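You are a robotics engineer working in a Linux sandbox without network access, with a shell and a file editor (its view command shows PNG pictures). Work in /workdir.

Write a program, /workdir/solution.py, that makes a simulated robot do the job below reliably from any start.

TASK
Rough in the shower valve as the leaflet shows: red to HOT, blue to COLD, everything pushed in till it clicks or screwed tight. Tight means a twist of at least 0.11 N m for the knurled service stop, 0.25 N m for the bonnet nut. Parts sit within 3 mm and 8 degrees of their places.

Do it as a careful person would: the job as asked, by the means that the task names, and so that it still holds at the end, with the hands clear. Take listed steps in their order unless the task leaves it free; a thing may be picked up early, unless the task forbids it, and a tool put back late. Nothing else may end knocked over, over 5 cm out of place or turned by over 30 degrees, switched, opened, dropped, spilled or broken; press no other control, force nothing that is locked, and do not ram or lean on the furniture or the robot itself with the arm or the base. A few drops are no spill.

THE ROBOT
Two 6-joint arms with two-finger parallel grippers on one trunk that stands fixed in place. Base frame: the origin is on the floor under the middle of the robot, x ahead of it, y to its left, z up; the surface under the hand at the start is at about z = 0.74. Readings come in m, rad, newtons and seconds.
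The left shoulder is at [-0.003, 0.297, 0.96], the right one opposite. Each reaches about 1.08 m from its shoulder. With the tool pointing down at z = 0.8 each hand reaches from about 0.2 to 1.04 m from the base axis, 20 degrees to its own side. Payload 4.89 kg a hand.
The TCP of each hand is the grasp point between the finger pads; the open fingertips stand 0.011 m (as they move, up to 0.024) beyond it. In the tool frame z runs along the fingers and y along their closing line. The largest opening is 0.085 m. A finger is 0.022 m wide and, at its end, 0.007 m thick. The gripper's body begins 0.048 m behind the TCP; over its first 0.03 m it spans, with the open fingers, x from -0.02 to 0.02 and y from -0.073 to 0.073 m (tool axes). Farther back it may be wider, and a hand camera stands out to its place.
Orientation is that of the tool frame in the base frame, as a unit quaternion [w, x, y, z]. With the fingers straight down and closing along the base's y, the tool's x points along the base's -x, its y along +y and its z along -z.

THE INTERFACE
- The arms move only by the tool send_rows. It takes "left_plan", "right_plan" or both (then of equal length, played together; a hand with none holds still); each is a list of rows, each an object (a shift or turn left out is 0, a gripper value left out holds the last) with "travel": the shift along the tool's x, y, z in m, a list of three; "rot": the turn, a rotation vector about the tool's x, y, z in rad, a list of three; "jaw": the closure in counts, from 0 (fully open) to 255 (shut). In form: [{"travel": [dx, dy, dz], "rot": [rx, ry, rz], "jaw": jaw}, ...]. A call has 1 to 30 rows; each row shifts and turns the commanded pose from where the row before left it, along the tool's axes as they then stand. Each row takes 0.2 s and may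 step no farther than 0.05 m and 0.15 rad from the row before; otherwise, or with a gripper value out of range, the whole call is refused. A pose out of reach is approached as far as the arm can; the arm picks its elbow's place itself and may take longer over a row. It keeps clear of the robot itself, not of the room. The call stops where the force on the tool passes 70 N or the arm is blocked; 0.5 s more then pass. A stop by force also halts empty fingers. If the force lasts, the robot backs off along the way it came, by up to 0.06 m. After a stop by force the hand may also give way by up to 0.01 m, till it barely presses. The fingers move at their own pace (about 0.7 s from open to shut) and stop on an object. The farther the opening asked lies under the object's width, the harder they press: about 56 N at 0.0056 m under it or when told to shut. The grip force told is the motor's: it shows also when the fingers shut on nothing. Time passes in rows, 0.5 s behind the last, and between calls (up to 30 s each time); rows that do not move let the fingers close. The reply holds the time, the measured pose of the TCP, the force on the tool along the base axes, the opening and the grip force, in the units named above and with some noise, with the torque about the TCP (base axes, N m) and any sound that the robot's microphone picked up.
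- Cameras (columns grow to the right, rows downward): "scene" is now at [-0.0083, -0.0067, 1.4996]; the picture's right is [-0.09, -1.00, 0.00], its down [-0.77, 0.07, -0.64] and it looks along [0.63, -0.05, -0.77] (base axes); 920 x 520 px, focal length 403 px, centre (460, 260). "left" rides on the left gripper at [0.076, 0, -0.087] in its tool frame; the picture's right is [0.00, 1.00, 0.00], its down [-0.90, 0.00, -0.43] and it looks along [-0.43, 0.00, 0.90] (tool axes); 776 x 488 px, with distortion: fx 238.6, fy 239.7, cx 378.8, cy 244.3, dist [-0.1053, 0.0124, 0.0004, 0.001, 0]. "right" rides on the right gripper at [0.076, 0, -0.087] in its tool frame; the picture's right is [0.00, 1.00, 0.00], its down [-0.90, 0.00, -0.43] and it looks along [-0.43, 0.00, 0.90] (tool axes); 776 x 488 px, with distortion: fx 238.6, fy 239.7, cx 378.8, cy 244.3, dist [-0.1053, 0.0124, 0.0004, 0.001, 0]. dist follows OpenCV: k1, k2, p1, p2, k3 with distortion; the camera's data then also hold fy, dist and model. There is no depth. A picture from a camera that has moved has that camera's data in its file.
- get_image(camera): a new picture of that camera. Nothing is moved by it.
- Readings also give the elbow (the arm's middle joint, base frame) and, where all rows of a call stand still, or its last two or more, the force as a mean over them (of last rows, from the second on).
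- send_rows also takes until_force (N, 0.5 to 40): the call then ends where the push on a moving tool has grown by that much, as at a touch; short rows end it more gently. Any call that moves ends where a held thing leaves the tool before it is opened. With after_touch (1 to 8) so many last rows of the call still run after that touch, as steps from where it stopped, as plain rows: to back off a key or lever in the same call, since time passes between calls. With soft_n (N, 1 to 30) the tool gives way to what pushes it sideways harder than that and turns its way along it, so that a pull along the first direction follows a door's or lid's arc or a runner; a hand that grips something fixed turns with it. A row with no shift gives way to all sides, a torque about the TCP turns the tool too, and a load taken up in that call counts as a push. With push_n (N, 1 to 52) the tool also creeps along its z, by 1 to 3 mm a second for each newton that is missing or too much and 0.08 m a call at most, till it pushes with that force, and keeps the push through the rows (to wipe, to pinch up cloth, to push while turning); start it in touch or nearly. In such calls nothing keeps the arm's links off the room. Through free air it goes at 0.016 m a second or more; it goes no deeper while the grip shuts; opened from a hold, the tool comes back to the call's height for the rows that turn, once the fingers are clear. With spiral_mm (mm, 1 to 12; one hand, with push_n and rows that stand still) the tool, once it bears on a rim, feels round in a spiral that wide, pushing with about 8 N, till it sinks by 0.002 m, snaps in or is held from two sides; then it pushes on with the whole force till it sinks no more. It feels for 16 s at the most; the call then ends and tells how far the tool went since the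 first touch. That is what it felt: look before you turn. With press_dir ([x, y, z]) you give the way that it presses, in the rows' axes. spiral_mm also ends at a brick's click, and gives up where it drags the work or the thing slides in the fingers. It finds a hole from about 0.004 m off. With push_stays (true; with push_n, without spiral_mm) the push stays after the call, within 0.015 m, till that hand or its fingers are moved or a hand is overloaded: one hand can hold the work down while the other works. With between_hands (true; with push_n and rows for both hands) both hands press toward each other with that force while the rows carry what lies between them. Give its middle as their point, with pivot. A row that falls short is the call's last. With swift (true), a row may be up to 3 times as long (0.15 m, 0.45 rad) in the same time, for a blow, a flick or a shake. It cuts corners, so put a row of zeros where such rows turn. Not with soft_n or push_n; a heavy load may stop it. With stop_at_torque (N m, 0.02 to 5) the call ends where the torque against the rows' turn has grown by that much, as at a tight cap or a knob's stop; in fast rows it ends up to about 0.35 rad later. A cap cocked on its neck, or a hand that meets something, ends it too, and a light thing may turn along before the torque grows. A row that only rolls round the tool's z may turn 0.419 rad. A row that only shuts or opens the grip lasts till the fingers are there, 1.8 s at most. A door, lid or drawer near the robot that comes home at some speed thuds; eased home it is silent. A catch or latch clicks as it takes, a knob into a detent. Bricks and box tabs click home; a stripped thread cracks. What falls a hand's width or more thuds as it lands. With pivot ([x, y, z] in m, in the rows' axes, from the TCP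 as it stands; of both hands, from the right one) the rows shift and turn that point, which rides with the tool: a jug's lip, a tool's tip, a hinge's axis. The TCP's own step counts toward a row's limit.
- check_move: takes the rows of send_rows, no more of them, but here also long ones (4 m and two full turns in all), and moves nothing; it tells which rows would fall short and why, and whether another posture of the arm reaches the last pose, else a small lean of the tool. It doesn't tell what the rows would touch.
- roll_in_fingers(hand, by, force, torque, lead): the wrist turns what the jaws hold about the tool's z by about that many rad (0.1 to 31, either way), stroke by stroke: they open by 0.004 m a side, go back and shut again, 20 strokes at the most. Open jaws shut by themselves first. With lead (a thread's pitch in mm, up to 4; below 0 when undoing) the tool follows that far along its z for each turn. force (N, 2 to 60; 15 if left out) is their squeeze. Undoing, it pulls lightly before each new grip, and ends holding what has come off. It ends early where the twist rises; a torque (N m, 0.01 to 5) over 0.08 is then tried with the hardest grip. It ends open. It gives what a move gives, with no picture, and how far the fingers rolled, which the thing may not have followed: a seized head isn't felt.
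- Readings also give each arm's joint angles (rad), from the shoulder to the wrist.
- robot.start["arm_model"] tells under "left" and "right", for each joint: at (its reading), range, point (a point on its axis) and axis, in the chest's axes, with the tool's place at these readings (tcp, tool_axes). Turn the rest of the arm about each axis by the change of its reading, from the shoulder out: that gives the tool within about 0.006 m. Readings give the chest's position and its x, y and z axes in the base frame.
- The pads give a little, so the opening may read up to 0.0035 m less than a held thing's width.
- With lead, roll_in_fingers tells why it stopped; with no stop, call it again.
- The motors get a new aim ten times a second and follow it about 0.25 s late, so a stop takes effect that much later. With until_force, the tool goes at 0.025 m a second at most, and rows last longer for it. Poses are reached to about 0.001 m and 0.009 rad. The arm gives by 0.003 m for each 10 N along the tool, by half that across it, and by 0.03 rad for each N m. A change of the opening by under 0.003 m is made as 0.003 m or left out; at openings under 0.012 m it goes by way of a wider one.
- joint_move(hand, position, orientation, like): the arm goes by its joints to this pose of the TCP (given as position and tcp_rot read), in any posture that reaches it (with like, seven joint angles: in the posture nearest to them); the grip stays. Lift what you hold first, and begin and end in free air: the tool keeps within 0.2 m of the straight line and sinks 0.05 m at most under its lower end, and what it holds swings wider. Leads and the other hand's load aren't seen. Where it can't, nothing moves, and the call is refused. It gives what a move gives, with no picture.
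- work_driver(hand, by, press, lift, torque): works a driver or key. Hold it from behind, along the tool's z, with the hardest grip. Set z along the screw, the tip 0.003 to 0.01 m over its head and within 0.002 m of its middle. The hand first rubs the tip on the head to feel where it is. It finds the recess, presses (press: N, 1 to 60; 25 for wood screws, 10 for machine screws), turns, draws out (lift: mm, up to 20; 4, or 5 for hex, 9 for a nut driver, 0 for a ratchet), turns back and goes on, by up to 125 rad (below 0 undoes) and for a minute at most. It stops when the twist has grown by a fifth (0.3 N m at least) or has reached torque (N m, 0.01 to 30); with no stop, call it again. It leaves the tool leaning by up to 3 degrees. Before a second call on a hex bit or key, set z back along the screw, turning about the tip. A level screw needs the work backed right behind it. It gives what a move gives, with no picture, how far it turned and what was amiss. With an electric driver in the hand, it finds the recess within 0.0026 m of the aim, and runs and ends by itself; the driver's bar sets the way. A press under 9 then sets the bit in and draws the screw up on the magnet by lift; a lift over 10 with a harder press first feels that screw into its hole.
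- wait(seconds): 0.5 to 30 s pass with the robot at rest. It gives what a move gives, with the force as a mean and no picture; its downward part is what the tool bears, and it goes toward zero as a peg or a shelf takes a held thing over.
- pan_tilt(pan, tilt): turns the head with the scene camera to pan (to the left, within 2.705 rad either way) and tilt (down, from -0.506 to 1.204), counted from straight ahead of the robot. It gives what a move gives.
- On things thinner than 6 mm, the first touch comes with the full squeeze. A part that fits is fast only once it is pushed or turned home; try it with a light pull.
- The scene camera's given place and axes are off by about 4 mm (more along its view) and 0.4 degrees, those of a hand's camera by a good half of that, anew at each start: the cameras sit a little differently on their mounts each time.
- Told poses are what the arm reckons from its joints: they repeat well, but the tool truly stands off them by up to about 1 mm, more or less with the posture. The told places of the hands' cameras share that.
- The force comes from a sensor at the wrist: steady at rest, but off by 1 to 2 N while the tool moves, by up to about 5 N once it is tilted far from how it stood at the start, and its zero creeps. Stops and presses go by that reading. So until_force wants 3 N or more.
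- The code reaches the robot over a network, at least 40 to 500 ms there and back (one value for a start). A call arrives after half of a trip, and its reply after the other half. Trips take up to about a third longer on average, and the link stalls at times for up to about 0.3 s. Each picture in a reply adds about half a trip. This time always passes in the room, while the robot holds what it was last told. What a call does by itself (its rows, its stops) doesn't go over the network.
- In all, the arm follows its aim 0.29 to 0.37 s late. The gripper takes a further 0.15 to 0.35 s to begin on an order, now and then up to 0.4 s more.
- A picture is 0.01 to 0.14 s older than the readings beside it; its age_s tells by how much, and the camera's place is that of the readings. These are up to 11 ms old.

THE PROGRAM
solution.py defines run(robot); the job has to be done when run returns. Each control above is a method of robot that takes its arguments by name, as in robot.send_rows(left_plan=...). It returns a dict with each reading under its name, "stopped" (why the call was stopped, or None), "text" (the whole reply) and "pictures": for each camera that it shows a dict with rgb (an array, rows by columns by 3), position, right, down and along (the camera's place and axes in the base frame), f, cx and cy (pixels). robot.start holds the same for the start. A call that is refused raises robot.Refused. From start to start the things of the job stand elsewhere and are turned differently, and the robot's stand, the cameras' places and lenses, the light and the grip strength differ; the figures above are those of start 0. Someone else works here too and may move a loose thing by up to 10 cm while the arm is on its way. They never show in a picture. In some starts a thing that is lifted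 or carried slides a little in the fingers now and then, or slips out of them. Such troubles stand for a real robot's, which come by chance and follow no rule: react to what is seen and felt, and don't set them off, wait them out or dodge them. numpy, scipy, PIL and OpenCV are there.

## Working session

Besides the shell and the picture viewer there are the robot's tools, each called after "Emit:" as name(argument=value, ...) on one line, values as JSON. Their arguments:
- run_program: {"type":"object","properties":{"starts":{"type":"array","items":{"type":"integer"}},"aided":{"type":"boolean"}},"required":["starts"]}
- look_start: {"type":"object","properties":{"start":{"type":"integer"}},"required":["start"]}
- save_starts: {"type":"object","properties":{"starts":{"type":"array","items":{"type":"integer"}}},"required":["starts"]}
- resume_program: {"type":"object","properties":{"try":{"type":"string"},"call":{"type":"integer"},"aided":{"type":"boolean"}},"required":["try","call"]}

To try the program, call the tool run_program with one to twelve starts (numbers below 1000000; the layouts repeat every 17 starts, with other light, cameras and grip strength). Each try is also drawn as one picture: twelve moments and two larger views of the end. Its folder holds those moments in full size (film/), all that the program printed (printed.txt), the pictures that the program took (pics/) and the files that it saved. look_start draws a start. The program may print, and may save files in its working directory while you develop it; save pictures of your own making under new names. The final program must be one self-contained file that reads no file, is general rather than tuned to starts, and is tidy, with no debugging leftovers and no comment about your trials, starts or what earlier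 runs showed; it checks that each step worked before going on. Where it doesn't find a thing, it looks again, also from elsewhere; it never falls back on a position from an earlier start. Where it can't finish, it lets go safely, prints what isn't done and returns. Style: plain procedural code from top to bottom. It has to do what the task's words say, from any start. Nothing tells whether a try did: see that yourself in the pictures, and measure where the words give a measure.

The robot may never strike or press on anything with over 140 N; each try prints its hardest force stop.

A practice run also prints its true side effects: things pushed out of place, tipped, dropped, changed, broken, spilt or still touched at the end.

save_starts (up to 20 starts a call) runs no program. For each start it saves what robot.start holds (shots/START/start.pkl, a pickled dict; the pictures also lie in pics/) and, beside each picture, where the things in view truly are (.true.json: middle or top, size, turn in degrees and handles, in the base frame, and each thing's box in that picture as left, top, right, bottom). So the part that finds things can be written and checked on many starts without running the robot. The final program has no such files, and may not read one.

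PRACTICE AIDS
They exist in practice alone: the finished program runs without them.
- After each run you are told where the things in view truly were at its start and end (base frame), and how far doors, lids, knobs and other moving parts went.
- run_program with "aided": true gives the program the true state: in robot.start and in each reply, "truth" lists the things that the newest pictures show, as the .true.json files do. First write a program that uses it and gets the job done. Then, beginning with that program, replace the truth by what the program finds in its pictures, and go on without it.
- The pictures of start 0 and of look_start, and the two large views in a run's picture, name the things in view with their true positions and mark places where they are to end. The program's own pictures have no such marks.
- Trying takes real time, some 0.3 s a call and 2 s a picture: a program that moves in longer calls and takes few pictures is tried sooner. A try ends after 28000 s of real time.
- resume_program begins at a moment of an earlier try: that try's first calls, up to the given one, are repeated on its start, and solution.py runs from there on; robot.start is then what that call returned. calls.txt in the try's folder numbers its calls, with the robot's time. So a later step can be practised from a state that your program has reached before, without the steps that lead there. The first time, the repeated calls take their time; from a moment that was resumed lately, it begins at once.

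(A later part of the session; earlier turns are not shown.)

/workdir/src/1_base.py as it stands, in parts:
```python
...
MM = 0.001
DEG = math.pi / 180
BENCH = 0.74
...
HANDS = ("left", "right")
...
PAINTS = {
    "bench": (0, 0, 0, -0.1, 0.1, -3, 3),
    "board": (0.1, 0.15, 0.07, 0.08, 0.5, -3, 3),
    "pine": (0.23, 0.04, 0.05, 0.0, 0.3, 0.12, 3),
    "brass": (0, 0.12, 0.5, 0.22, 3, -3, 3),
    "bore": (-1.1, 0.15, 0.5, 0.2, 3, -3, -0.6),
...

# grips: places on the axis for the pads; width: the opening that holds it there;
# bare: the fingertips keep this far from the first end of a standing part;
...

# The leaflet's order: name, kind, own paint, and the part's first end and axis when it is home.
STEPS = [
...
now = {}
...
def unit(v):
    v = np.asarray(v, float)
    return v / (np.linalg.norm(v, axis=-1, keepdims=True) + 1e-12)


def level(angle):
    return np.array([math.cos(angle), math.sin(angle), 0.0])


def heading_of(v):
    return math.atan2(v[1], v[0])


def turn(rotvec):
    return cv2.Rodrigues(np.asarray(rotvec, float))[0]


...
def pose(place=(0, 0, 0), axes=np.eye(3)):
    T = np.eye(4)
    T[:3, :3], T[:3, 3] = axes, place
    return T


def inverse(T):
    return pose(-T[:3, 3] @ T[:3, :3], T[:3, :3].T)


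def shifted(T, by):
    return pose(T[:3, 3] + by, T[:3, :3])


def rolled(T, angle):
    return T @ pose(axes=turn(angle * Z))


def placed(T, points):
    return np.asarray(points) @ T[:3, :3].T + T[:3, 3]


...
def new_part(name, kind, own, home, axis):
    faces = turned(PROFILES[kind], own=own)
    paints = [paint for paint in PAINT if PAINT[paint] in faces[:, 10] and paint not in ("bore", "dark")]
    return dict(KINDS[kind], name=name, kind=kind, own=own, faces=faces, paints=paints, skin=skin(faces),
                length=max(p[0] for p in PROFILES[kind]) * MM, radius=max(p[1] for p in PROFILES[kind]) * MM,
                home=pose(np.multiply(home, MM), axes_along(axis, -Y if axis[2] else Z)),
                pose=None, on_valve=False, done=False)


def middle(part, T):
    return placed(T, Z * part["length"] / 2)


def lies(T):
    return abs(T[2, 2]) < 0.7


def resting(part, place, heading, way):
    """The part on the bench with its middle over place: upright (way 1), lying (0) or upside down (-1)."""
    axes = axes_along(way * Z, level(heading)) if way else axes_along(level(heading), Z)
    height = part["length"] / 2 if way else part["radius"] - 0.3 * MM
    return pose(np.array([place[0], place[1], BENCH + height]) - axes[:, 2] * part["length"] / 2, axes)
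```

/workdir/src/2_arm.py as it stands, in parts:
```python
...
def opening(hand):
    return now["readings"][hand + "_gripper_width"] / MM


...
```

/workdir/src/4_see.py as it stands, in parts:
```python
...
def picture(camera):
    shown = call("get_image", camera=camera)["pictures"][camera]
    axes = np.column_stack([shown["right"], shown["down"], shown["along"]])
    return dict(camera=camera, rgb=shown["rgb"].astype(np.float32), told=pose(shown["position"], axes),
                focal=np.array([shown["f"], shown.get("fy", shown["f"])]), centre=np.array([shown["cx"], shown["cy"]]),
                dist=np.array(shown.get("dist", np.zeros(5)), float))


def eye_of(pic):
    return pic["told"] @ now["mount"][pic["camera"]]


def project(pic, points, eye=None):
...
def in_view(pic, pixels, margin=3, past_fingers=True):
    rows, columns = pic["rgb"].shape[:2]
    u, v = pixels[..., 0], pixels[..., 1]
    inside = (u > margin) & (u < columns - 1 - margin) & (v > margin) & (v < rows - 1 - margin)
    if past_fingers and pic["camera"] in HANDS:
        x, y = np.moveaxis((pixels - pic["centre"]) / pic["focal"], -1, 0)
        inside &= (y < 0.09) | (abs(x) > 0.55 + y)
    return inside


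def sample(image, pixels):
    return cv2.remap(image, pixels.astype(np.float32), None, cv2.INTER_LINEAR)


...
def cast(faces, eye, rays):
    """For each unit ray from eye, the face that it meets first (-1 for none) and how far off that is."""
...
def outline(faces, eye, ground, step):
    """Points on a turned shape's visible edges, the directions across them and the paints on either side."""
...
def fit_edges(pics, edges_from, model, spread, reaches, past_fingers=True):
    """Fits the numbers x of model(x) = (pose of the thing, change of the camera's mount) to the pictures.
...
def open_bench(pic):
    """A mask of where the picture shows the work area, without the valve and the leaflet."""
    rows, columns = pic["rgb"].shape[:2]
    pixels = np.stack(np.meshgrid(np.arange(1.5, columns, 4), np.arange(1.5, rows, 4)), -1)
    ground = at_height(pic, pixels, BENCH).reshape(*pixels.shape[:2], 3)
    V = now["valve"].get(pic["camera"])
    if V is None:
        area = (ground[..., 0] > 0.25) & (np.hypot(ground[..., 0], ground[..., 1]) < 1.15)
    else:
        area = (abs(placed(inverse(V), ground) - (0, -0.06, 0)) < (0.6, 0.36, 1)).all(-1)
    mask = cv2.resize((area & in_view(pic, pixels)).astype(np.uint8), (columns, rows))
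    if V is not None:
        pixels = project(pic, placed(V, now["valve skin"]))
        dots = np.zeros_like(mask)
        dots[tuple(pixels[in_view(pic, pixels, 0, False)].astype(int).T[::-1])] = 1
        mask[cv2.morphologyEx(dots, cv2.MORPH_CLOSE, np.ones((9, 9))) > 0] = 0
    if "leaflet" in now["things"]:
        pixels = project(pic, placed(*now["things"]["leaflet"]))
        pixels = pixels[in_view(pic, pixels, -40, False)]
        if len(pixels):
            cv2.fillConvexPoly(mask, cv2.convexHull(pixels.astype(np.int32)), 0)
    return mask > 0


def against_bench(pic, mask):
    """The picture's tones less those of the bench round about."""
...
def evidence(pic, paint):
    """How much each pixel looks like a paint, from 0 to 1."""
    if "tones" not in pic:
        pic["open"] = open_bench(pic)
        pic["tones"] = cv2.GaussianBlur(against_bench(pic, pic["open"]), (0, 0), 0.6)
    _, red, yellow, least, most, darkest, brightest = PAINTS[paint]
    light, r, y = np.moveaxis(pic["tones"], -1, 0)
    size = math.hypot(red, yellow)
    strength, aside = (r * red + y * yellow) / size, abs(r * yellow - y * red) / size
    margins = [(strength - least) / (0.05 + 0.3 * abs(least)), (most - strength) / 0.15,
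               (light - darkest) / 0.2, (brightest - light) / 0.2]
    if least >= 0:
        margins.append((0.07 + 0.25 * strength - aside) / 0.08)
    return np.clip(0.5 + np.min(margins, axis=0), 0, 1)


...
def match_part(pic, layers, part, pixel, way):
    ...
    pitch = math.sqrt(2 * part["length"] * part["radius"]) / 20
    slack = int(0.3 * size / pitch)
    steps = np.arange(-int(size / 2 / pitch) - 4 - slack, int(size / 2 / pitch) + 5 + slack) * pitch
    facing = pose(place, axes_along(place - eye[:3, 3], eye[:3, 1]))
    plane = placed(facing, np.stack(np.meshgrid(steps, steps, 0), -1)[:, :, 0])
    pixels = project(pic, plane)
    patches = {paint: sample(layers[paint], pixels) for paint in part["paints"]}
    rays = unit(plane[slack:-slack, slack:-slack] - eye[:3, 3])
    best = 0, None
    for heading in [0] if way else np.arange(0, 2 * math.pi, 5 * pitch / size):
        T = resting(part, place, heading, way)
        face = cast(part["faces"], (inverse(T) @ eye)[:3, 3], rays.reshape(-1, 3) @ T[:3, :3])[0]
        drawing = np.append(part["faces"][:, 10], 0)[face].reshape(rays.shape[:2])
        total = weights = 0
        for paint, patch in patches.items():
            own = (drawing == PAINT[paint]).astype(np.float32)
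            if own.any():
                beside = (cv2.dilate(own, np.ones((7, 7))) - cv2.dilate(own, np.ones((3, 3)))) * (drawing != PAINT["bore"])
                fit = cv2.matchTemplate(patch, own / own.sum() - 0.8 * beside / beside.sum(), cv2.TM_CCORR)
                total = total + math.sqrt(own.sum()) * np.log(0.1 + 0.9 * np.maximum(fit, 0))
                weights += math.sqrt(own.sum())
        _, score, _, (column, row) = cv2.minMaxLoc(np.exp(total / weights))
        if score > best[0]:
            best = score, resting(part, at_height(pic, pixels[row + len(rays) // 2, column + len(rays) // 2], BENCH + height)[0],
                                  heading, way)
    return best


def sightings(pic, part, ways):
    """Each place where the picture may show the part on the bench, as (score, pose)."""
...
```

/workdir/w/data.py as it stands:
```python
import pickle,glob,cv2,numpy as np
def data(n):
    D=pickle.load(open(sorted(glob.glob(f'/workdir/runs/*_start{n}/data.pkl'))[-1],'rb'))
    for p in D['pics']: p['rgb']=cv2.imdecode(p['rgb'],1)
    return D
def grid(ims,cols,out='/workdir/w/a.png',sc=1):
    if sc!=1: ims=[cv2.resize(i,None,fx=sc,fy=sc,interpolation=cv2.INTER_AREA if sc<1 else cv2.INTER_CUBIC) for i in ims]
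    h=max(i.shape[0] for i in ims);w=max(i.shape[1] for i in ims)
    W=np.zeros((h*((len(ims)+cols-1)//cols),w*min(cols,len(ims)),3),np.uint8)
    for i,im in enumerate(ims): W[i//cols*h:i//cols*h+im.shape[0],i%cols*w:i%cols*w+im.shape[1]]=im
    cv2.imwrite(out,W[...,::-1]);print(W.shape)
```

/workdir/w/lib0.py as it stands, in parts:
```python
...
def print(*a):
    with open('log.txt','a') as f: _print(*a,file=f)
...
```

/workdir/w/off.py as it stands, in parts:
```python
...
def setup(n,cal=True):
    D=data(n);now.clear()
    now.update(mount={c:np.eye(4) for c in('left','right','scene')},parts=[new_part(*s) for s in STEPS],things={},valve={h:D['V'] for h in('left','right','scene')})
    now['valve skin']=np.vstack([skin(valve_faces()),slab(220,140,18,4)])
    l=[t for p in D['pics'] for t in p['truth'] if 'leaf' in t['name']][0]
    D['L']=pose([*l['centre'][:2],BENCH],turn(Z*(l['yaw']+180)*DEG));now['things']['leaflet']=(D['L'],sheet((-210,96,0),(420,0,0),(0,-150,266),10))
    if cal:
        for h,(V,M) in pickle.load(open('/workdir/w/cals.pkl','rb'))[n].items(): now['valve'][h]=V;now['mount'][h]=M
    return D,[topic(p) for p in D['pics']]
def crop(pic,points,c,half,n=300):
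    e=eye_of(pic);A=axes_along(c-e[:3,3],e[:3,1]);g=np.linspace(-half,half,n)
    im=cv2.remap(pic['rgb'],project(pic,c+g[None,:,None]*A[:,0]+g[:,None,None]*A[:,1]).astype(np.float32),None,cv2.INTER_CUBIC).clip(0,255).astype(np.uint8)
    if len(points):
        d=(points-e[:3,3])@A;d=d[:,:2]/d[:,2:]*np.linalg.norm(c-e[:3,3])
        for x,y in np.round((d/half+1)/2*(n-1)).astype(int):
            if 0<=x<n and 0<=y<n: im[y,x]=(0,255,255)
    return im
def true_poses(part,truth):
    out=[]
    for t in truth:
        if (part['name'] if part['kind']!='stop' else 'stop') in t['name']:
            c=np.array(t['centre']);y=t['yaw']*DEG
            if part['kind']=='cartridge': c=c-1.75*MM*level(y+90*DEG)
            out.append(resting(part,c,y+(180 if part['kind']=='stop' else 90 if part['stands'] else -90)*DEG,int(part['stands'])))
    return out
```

View /workdir/w/a.png

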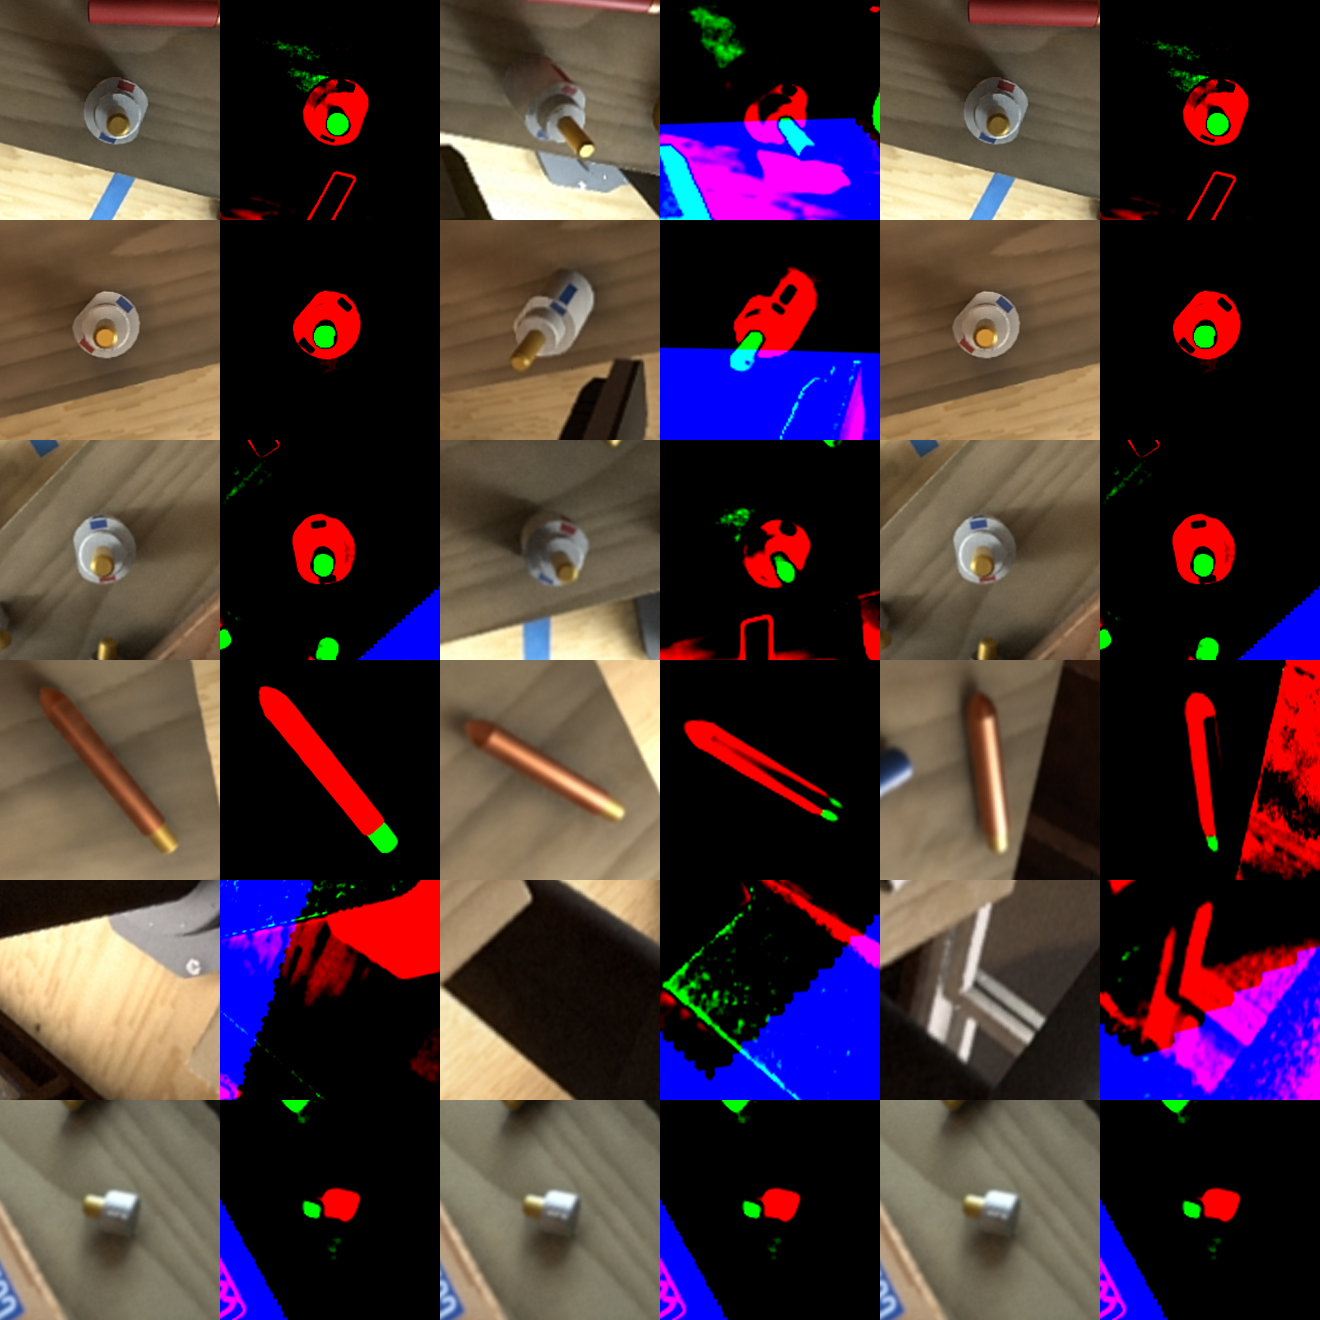

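```bash
cd /workdir && python - <<'EOF'
s=open('src/1_base.py').read()
a=s.index('# grips: places');b=s.index("# The leaflet's order")
s=s[:a]+'''# ways: how it can rest, the usual way first (see resting); grips: places on its axis for the pads;
# width: the opening that holds it; bare: the fingertips keep this far above the foot of an upright part;
# free, entered: this far from home it is clear of the valve, or past every rim;
# straddle: the opening for pressing on its far end, which lies at top; twist: in N m, for a screwed part.
KINDS = {
    "stop": dict(ways=(0, -1), grips=(24.5, 20), width=21.2, bare=15, free=14, entered=7, straddle=0, top=29, twist=0.22),
    "cartridge": dict(ways=(1, 0), grips=(50,), width=23.6, bare=43, free=38, entered=34, straddle=0, top=80, twist=0),
    "nut": dict(ways=(1, 0, -1), grips=(11,), width=53.6, bare=3.5, free=50, entered=7, straddle=32, top=17, twist=0.4),
    "ring": dict(ways=(1, 0), grips=(11,), width=23.8, bare=3.5, free=26, entered=22, straddle=13, top=16, twist=0),
    "tail": dict(ways=(0,), grips=(46, 36, 62, 80), width=15.4, bare=20, free=16, entered=12, straddle=0, top=106, twist=0),
    "cap": dict(ways=(0, 1, -1), grips=(15,), width=23.9, bare=6, free=18, entered=14, straddle=0, top=28, twist=0),
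    "plug": dict(ways=(0, -1), grips=(32,), width=23.2, bare=20, free=16, entered=12, straddle=0, top=40, twist=0),
    "riser": dict(ways=(0,), grips=(46, 36, 62, 80), width=15.2, bare=20, free=16, entered=12, straddle=0, top=113, twist=0),
    "guard": dict(ways=(1, -1), grips=(44,), width=37.5, bare=30, free=50, entered=8, straddle=0, top=56.5, twist=0),
}

'''+s[b:]
s=s.replace("pose=None, on_valve=False, done=False)","pose=None, score=0, tumbled=False, on_valve=False, done=False)")
open('src/1_base.py','w').write(s)

s=open('src/4_see.py').read()
s=s.replace('''                dist=np.array(shown.get("dist", np.zeros(5)), float))''','''                dist=np.array(shown.get("dist", np.zeros(5)), float), gap=opening(camera) if camera in HANDS else 0)''')
s=s.replace('''(y < 0.09) | (abs(x) > 0.55 + y)''','''(y < 0.1) | (abs(x) > pic["gap"] / 280 + 0.05 + y) | ((abs(x) < pic["gap"] / 280 - 0.02) & (y < 0.6))''')
s=s.replace('''        pic["tones"] = cv2.GaussianBlur(against_bench(pic, pic["open"]), (0, 0), 0.6)
''','''        pic["tones"] = cv2.GaussianBlur(against_bench(pic, pic["open"]), (0, 0), 0.6)
    if paint in pic:
        return pic[paint]
''')
s=s.replace('''    return np.clip(0.5 + np.min(margins, axis=0), 0, 1)
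''','''    pic[paint] = np.clip(0.5 + np.min(margins, axis=0), 0, 1)
    return pic[paint]
''')
s=s.replace('''        pixels = project(pic, placed(V, now["valve skin"]))
''','''        fitted = [placed(part["pose"], part["skin"]) for part in now["parts"] if part["on_valve"]]
        pixels = project(pic, np.vstack([placed(V, now["valve skin"])] + fitted))
''')
s=s.replace('''    best = 0, None
    for heading in [0] if way''','''    on_bench = min(1.0, 0.5 + 2.5 * sample(evidence(pic, "bench"), pixels).mean())
    best = 0, None
    for heading in [0] if way''').replace("cv2.minMaxLoc(np.exp(total / weights))","cv2.minMaxLoc(on_bench * np.exp(total / weights))")
s+='''

def loose_parts():
    held = [holding[0] for holding in now["held"].values() if holding]
    return [part for part in now["parts"] if not part["on_valve"] and not any(part is other for other in held)]


def apart(part, A, B):
    return np.linalg.norm(middle(part, A) - middle(part, B))


def note_parts(pic):
    """Brings the places of the loose parts up to date; the surest claim on a place wins."""
    parts = loose_parts()
    claims = []
    for part in parts:
        twins = [other["pose"] for other in parts
                 if other is not part and other["own"] == part["own"] and other["kind"] == part["kind"]]
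        for score, T in sightings(pic, part, part["ways"] if part["tumbled"] else part["ways"][:1]):
            if all(twin is None or apart(part, T, twin) > 0.015 for twin in twins):
                claims.append((score, part, T))
        if part["pose"] is not None:
            pixels = project(pic, placed(part["pose"], part["skin"]))
            shown = sample(pic["open"].astype(np.float32), pixels[None]).mean() > 0.9
            near = np.linalg.norm((eye_of(pic) - part["pose"])[:2, 3]) < 0.16
            claims.append((part["score"] * (0.7 if shown and near else 1), part, part["pose"]))
    for part in parts:
        part["pose"], part["score"] = None, 0
    taken = np.zeros((1, 3))
    for score, part, T in sorted(claims, key=lambda claim: -claim[0]):
        if score > 0.42 and part["pose"] is None:
            points = placed(T, part["skin"])
            if (cKDTree(taken).query(points, distance_upper_bound=6 * MM)[0] < 1).mean() < 0.2:
                part["pose"], part["score"] = T, score
                taken = np.vstack([taken, points])


def fit_part(pics, part, model, spread, reaches, past_fingers=True):
    T, _, share = fit_edges(pics, lambda eye: outline(part["faces"], eye, "bench", MM), lambda x: (model(x), np.eye(4)),
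                            np.array(spread), reaches, past_fingers)
    return T, share


def turn_to_marks(pics, part, T):
    """Rolls the cartridge's pose till x points to its blue mark, away from the red one. None if they don't show."""
    angles = np.arange(360) * DEG
    points = np.array([[r * level(angle) + 41 * Z for angle in angles] for r in (13.5, 14.5, 15.5)]) * MM
    votes = np.zeros(360)
    for pic in pics:
        eye = (inverse(T) @ eye_of(pic))[:3, 3]
        sight = (points - eye).reshape(-1, 3)
        pixels = project(pic, placed(T, points))
        shown = cast(part["faces"], eye, unit(sight))[1] > np.linalg.norm(sight, axis=1) - MM
        for paint, offset in (("blue", 0), ("red", 180)):
            vote = (sample(evidence(pic, paint), pixels) - 0.15) * shown.reshape(3, 360) * in_view(pic, pixels)
            votes += np.roll(vote.mean(0), offset) / len(pics)
    window = np.clip((24 - abs(np.arange(-24, 25))) / 12, 0, 1)
    votes = np.convolve(np.tile(votes, 3), window, "same")[360:720]
    return rolled(T, angles[votes.argmax()]) if votes.max() > 6 else None


def measure_resting(pics, part):
    """The exact pose of a part on the bench in one hand's pictures; None if it isn't where it is thought to be."""
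    T = shifted(resting(part, middle(part, part["pose"]), heading_of(part["pose"][:3, 2]) if lies(part["pose"]) else 0,
                        round(part["pose"][2, 2])), (now["valve"][pics[0]["camera"]][2, 3] - BENCH) * Z)
    centre = pose(middle(part, T))

    def model(x):
        return centre @ pose(x[:3], turn(x[3] * Z * lies(T))) @ inverse(centre) @ T

    found, _ = fit_part(pics, part, model, (0.01, 0.01, 0.0005, 0.4), (8, 5, 3, 2))
    if fit_part(pics[-1:], part, lambda x: shifted(found, x), [0.0004] * 3, (2,))[1] < 0.4:
        return None
    return turn_to_marks(pics, part, found) if part["kind"] == "cartridge" and not lies(found) else found
'''
open('src/4_see.py','w').write(s)
s=open('src/1_base.py').read()
s=s.replace('"bench": (0, 0, 0, -0.1, 0.1, -3, 3)','"bench": (0, 0.001, 0.002, -0.08, 0.12, -0.6, 0.35)')
open('src/1_base.py','w').write(s)
s=open('w/off.py').read().replace("int(part['stands'])","part['ways'][0]").replace("part['stands']","part['ways'][0]").replace("things={},","things={},held=dict.fromkeys(HANDS),readings={h+'_gripper_width':0.04 for h in HANDS},");open('w/off.py','w').write(s)
EOF
cd w && cat > t8.py <<'EOF'
from off import *
import off
for n in map(int,sys.argv[1:]):
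    D,pics=setup(n);t=time.time();o=[n]
    for p in pics:
        if p['tag']=='survey': note_parts(p)
    t=time.time()-t
    for part in now['parts']:
        p=[p for p in pics if p['tag']==part['name']]
        if not p: continue
        p=p[0];G=true_poses(part,p['truth'])
        if not G: continue
        if part['kind']=='stop':
            G=[min(G,key=lambda g:np.linalg.norm((g-p['tool'])[:2,3]))];part=min(now['parts'][:2],key=lambda q:apart(q,q['pose'],G[0]))
        if part['pose'] is None or apart(part,part['pose'],G[0])>0.012: o.append('[SURVEY MISS]')
        note_parts(p)
        T=measure_resting([p],part) if part['pose'] is not None else None
        if T is None: o.append(part['kind']+' NONE');continue
        g=shifted(G[0],(now['valve'][p['camera']]-D['V'])[:3,3]);sh=fit_part([p],part,lambda x:shifted(T,x),[0.0004]*3,(2,))[1]
        k=0 if part['kind']=='cartridge' else 2
        o.append('%s %d/%d %.1f %.0f|'%(part['kind'][:3],100*part['score'],100*sh,apart(part,T,g)/MM,math.acos(np.clip(T[:3,k]@g[:3,k],-1,1))/DEG))
        for k in list(PAINTS)+['tones']: p.pop(k,0)
    print(*o,round(t))
EOF
(python t8.py 17 18 19 20 21 22 23 24 > o1 & python t8.py 25 26 27 28 29 30 31 32 > o2; wait; cat o1 o2)
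```

```text
Still running in the background as job /tmp/bash_jobs.1000/27b842cb4c69 (pid 2891).
```

```bash
cd /workdir/w; cat o1 o2; top -bn1 | head -12; python -c "import cv2,numpy;print(cv2.__version__,numpy.__version__,cv2.getNumThreads())"
```

```text
top - 01:09:18 up  1:47,  0 users,  load average: 3.55, 3.11, 2.10
Tasks: 85 total, 3 running, 82 sleep, 0 d-sleep, 0 stopped, 0 zombie
%Cpu(s):100.0 us,  0.0 sy,  0.0 ni,  0.0 id,  0.0 wa,  0.0 hi,  0.0 si,  0.0 st 
MiB Mem :   3984.7 total,   2419.3 free,   1283.1 used,    505.6 buff/cache     
MiB Swap:      0.0 total,      0.0 free,      0.0 used.   2701.7 avail Mem 

  PID USER      PR  NI    VIRT    RES    SHR S  %CPU  %MEM     TIME+ COMMAND
 2896 agent     20   0 1006632 509032  59004 R  99.0  12.5   9:55.52 python3.13
 2897 agent     20   0 1041108 543356  59000 R  99.0  13.3   9:55.51 python3.13
    1 root      10 -10   65896  13504   9968 S   0.0   0.3   0:42.63 process_a+
    2 root      20   0       0      0      0 S   0.0   0.0   0:00.00 kthreadd
    3 root      20   0       0      0      0 S   0.0   0.0   0:00.00 pool_work+
4.12.0 2.3.5 2
```

```bash
cd /workdir/w; sleep 150; cat o1 o2
```

```text
17 sto 87/82 0.9 0| sto 90/83 1.0 1| car 76/79 4.0 1| nut 95/86 1.1 0| rin 97/84 0.5 0| tai 92/91 0.6 0| tai 87/91 0.6 0| cap 95/98 0.5 0| cap 93/95 0.8 1| plu 95/88 1.1 0| ris 89/95 1.1 0| 28
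18 sto 93/86 0.3 0| sto 91/70 7.3 2| car 67/77 4.0 1| nut 96/85 0.9 0| rin 95/71 0.9 0| tai 81/92 0.2 0| tai 89/96 1.3 1| cap 90/97 0.3 1| cap 90/88 0.2 1| plu 95/89 0.5 1| ris 94/96 1.0 1| gua 93/100 0.4 0| 29
19 sto 84/72 0.9 1| sto 85/64 1.0 2| car 69/69 3.0 0| nut 95/84 0.3 0| rin 95/91 0.4 0| tai 81/89 0.4 0| tai 80/96 0.7 0| cap 91/96 0.8 0| cap 94/93 0.7 0| plu 94/96 0.7 0| ris 93/97 1.6 0| gua 93/100 0.7 0| 32
20 sto 89/90 0.3 0| sto 70/63 0.8 1| car 77/75 3.4 0| nut 96/94 1.5 0| rin 64/96 2.5 0| tai 92/92 0.7 0| tai 81/80 0.7 0| cap 93/93 0.6 0| cap 95/95 1.8 0| plu 93/92 1.0 1| ris 89/96 1.6 0| gua 95/100 0.3 0| 31
21 sto 83/73 0.6 0| sto 75/71 0.5 1| car 73/70 2.9 0| nut 95/96 0.4 0| rin 96/92 0.6 0| tai 92/96 0.3 0| tai 88/92 0.2 0| cap 95/98 0.9 0| cap 92/97 0.6 1| plu 96/90 0.8 0| ris 80/82 0.6 0| gua 96/97 0.9 0| 29
22 sto 86/83 6.2 14| sto 93/75 0.6 0| car 66/73 3.7 1| nut 96/91 0.2 0| rin 93/77 0.5 0| tai 90/91 0.9 0| tai 84/97 0.6 0| cap 89/100 0.3 0| cap 92/95 1.1 0| plu 95/94 0.4 0| ris 91/88 1.0 0| gua 97/100 1.1 0| 36
23 sto 88/72 0.5 0| sto 85/75 5.4 3| car 74/69 3.4 1| nut 95/89 0.9 0| rin 93/85 0.8 0| tai 91/97 0.5 1| tai 84/97 1.1 0| cap 93/91 0.5 0| cap 92/92 0.4 0| plu 93/97 1.1 0| ris 94/91 0.2 0| gua 96/100 0.4 0| 31
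24 sto 85/72 8.7 0| sto 89/73 9.9 5| [SURVEY MISS] car 69/83 3.8 0| nut 91/97 0.5 0| rin 97/84 0.7 0| tai 90/92 0.8 1| tai 85/93 0.9 0| cap 95/98 0.6 0| cap 91/88 0.3 1| plu 93/90 0.5 0| ris 87/95 0.9 0| gua 81/100 0.6 0| 35
25 sto 77/87 0.9 1| sto 83/86 0.5 1| car 68/72 2.5 0| nut 96/85 1.0 0| rin 94/86 0.2 0| tai 93/94 1.6 0| tai 85/92 1.0 0| cap 91/96 0.7 0| cap 91/97 0.6 0| plu 89/93 0.4 0| ris 96/96 0.8 1| gua 77/99 0.5 0| 30
26 sto 89/82 0.6 1| sto 88/57 0.6 2| car 75/79 3.3 0| nut 96/96 0.1 0| rin 95/90 0.6 0| tai 92/95 0.8 0| tai 88/90 0.6 1| cap 95/98 0.6 1| cap 92/96 0.6 0| plu 78/88 0.6 0| ris 96/93 0.5 0| gua 94/100 0.6 0| 31
27 sto 91/68 0.3 0| sto 91/83 0.3 2| car 78/66 3.8 1| nut 97/88 1.1 0| rin 95/87 0.5 0| tai 94/98 1.2 1| tai 89/96 0.6 0| cap 95/98 0.6 0| cap 87/91 1.4 1| plu 95/92 1.0 0| ris 92/93 0.8 0| gua 95/100 1.3 0| 31
28 sto 80/73 0.6 0| sto 90/63 1.3 2| car 70/71 3.1 0| nut 96/98 1.0 0| rin 94/76 0.9 0| tai 72/91 0.8 0| tai 87/94 0.6 1| cap 87/77 0.5 0| cap 88/91 1.5 0| plu 91/88 0.8 0| ris 79/89 1.0 0| gua 93/100 1.2 0| 42
29 sto 82/62 0.6 0| sto 80/85 0.9 0| car 68/61 3.3 1| nut 96/89 1.3 0| rin 93/79 1.2 0| [SURVEY MISS] tai 91/89 2.4 180| tai 84/95 0.8 0| cap 91/84 0.3 0| cap 91/92 0.9 0| plu 93/86 0.4 0| ris 92/96 1.5 0| gua 93/100 0.4 0| 33
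30 sto 88/80 0.7 0| sto 83/64 0.5 0| car 66/68 4.1 0| nut 96/84 0.0 0| rin 91/79 0.5 0| tai 91/92 1.0 0| tai 88/94 0.6 0| cap 86/99 0.4 0| cap 91/86 0.9 0| plu 92/89 0.3 0| ris 91/94 0.3 0| gua 89/100 0.4 0| 33
31 sto 92/79 0.9 0| sto 91/77 1.1 1| car 73/78 2.7 1| nut 98/98 1.3 0| rin 88/82 1.4 0| tai 92/98 1.1 1| tai 85/91 0.7 1| cap 96/99 1.7 0| cap 94/93 0.3 0| plu 94/94 0.9 0| ris 90/94 1.5 0| gua 96/100 0.7 0| 30
32 sto 82/68 0.5 0| sto 93/85 0.3 0| car 69/68 3.5 0| nut 94/92 0.7 0| rin 94/84 0.8 0| tai 82/91 0.3 0| tai 89/96 0.6 0| cap 90/90 0.2 0| cap 86/90 0.6 0| plu 92/94 0.2 0| ris 88/96 0.5 1| gua 82/100 0.1 0| 29
```

```bash
cd /workdir/w; sed -i 's/c=c-1.75/c=c+1.75/' off.py; cat > t9.py <<'EOF'
from off import *
ims=[]
for n,k in ((18,1),(22,0),(23,1),(24,0),(24,1),(29,5),(20,4),(26,1)):
    D,pics=setup(n);part=now['parts'][k];p=[p for p in pics if p['tag']==part['name']][0]
    G=min(true_poses(part,p['truth']),key=lambda g:np.linalg.norm((g-p['tool'])[:2,3]))
    s,T0=min(sightings(p,part,part['ways'][:1]),key=lambda x:apart(part,x[1],G));part['pose']=T0;T=measure_resting([p],part)
    print(n,s,apart(part,T0,G),apart(part,T,G),[(t['centre'],t['yaw'],t['size']) for t in p['truth'] if np.linalg.norm(t['centre']-middle(part,G))<0.01])
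    ims.append(crop(p,placed(T,outline(part['faces'],(inverse(T)@eye_of(p))[:3,3],'bench',MM)[:,:3]),middle(part,G),part['length']*0.5+0.02))
grid(ims,4)
import cProfile,pstats
pr=cProfile.Profile();pr.runcall(note_parts,pics[6]);pstats.Stats(pr).sort_stats('tottime').print_stats(7)
EOF
python t9.py | cut -c1-150 | grep -v '^$'
```

```text
18 0.9184283018112183 0.0015826049286899709 0.006708700096854936 [([0.48, -0.227, 0.751], 141.0, [0.021, 0.021, 0.029])]
22 0.8642605543136597 0.001684759485494514 0.005226008342042512 [([0.632, -0.162, 0.751], -139.0, [0.021, 0.021, 0.029])]
23 0.858687698841095 0.0009588181246055631 0.004922239665843381 [([0.5, -0.231, 0.751], 126.0, [0.021, 0.021, 0.029])]
24 0.8528445959091187 0.0018113920106775764 0.008953288077427134 [([0.59, -0.014, 0.751], 125.0, [0.021, 0.021, 0.029])]
24 0.8973755240440369 0.0014038540261757915 0.009971109535071606 [([0.658, -0.184, 0.751], 156.0, [0.021, 0.021, 0.029])]
29 0.9110924601554871 0.003417726966171727 0.0021240577819133986 [([0.915, 0.166, 0.748], -75.0, [0.015, 0.015, 0.106])]
20 0.6403710246086121 0.000802433865672444 0.002042743969603558 [([0.33, 0.433, 0.748], 0.0, [0.023, 0.023, 0.016])]
26 0.8808949589729309 0.0009323136491776508 0.0005607273599990663 [([0.435, -0.23, 0.751], -68.0, [0.021, 0.021, 0.029])]
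(600, 1200, 3)
         429173 function calls in 3.551 seconds
   Ordered by: internal time
   List reduced from 173 to 7 due to restriction <7>
   ncalls  tottime  percall  cumtime  percall filename:lineno(function)
     2425    1.213    0.001    1.213    0.001 {matchTemplate}
     1184    0.860    0.001    1.372    0.001 <string>:598(cast)
    20955    0.481    0.000    0.481    0.000 {method 'reduce' of 'numpy.ufunc' objects}
       35    0.186    0.005    3.357    0.096 <string>:833(match_part)
       58    0.086    0.001    0.162    0.003 <string>:757(evidence)
     4850    0.055    0.000    0.055    0.000 {dilate}
```

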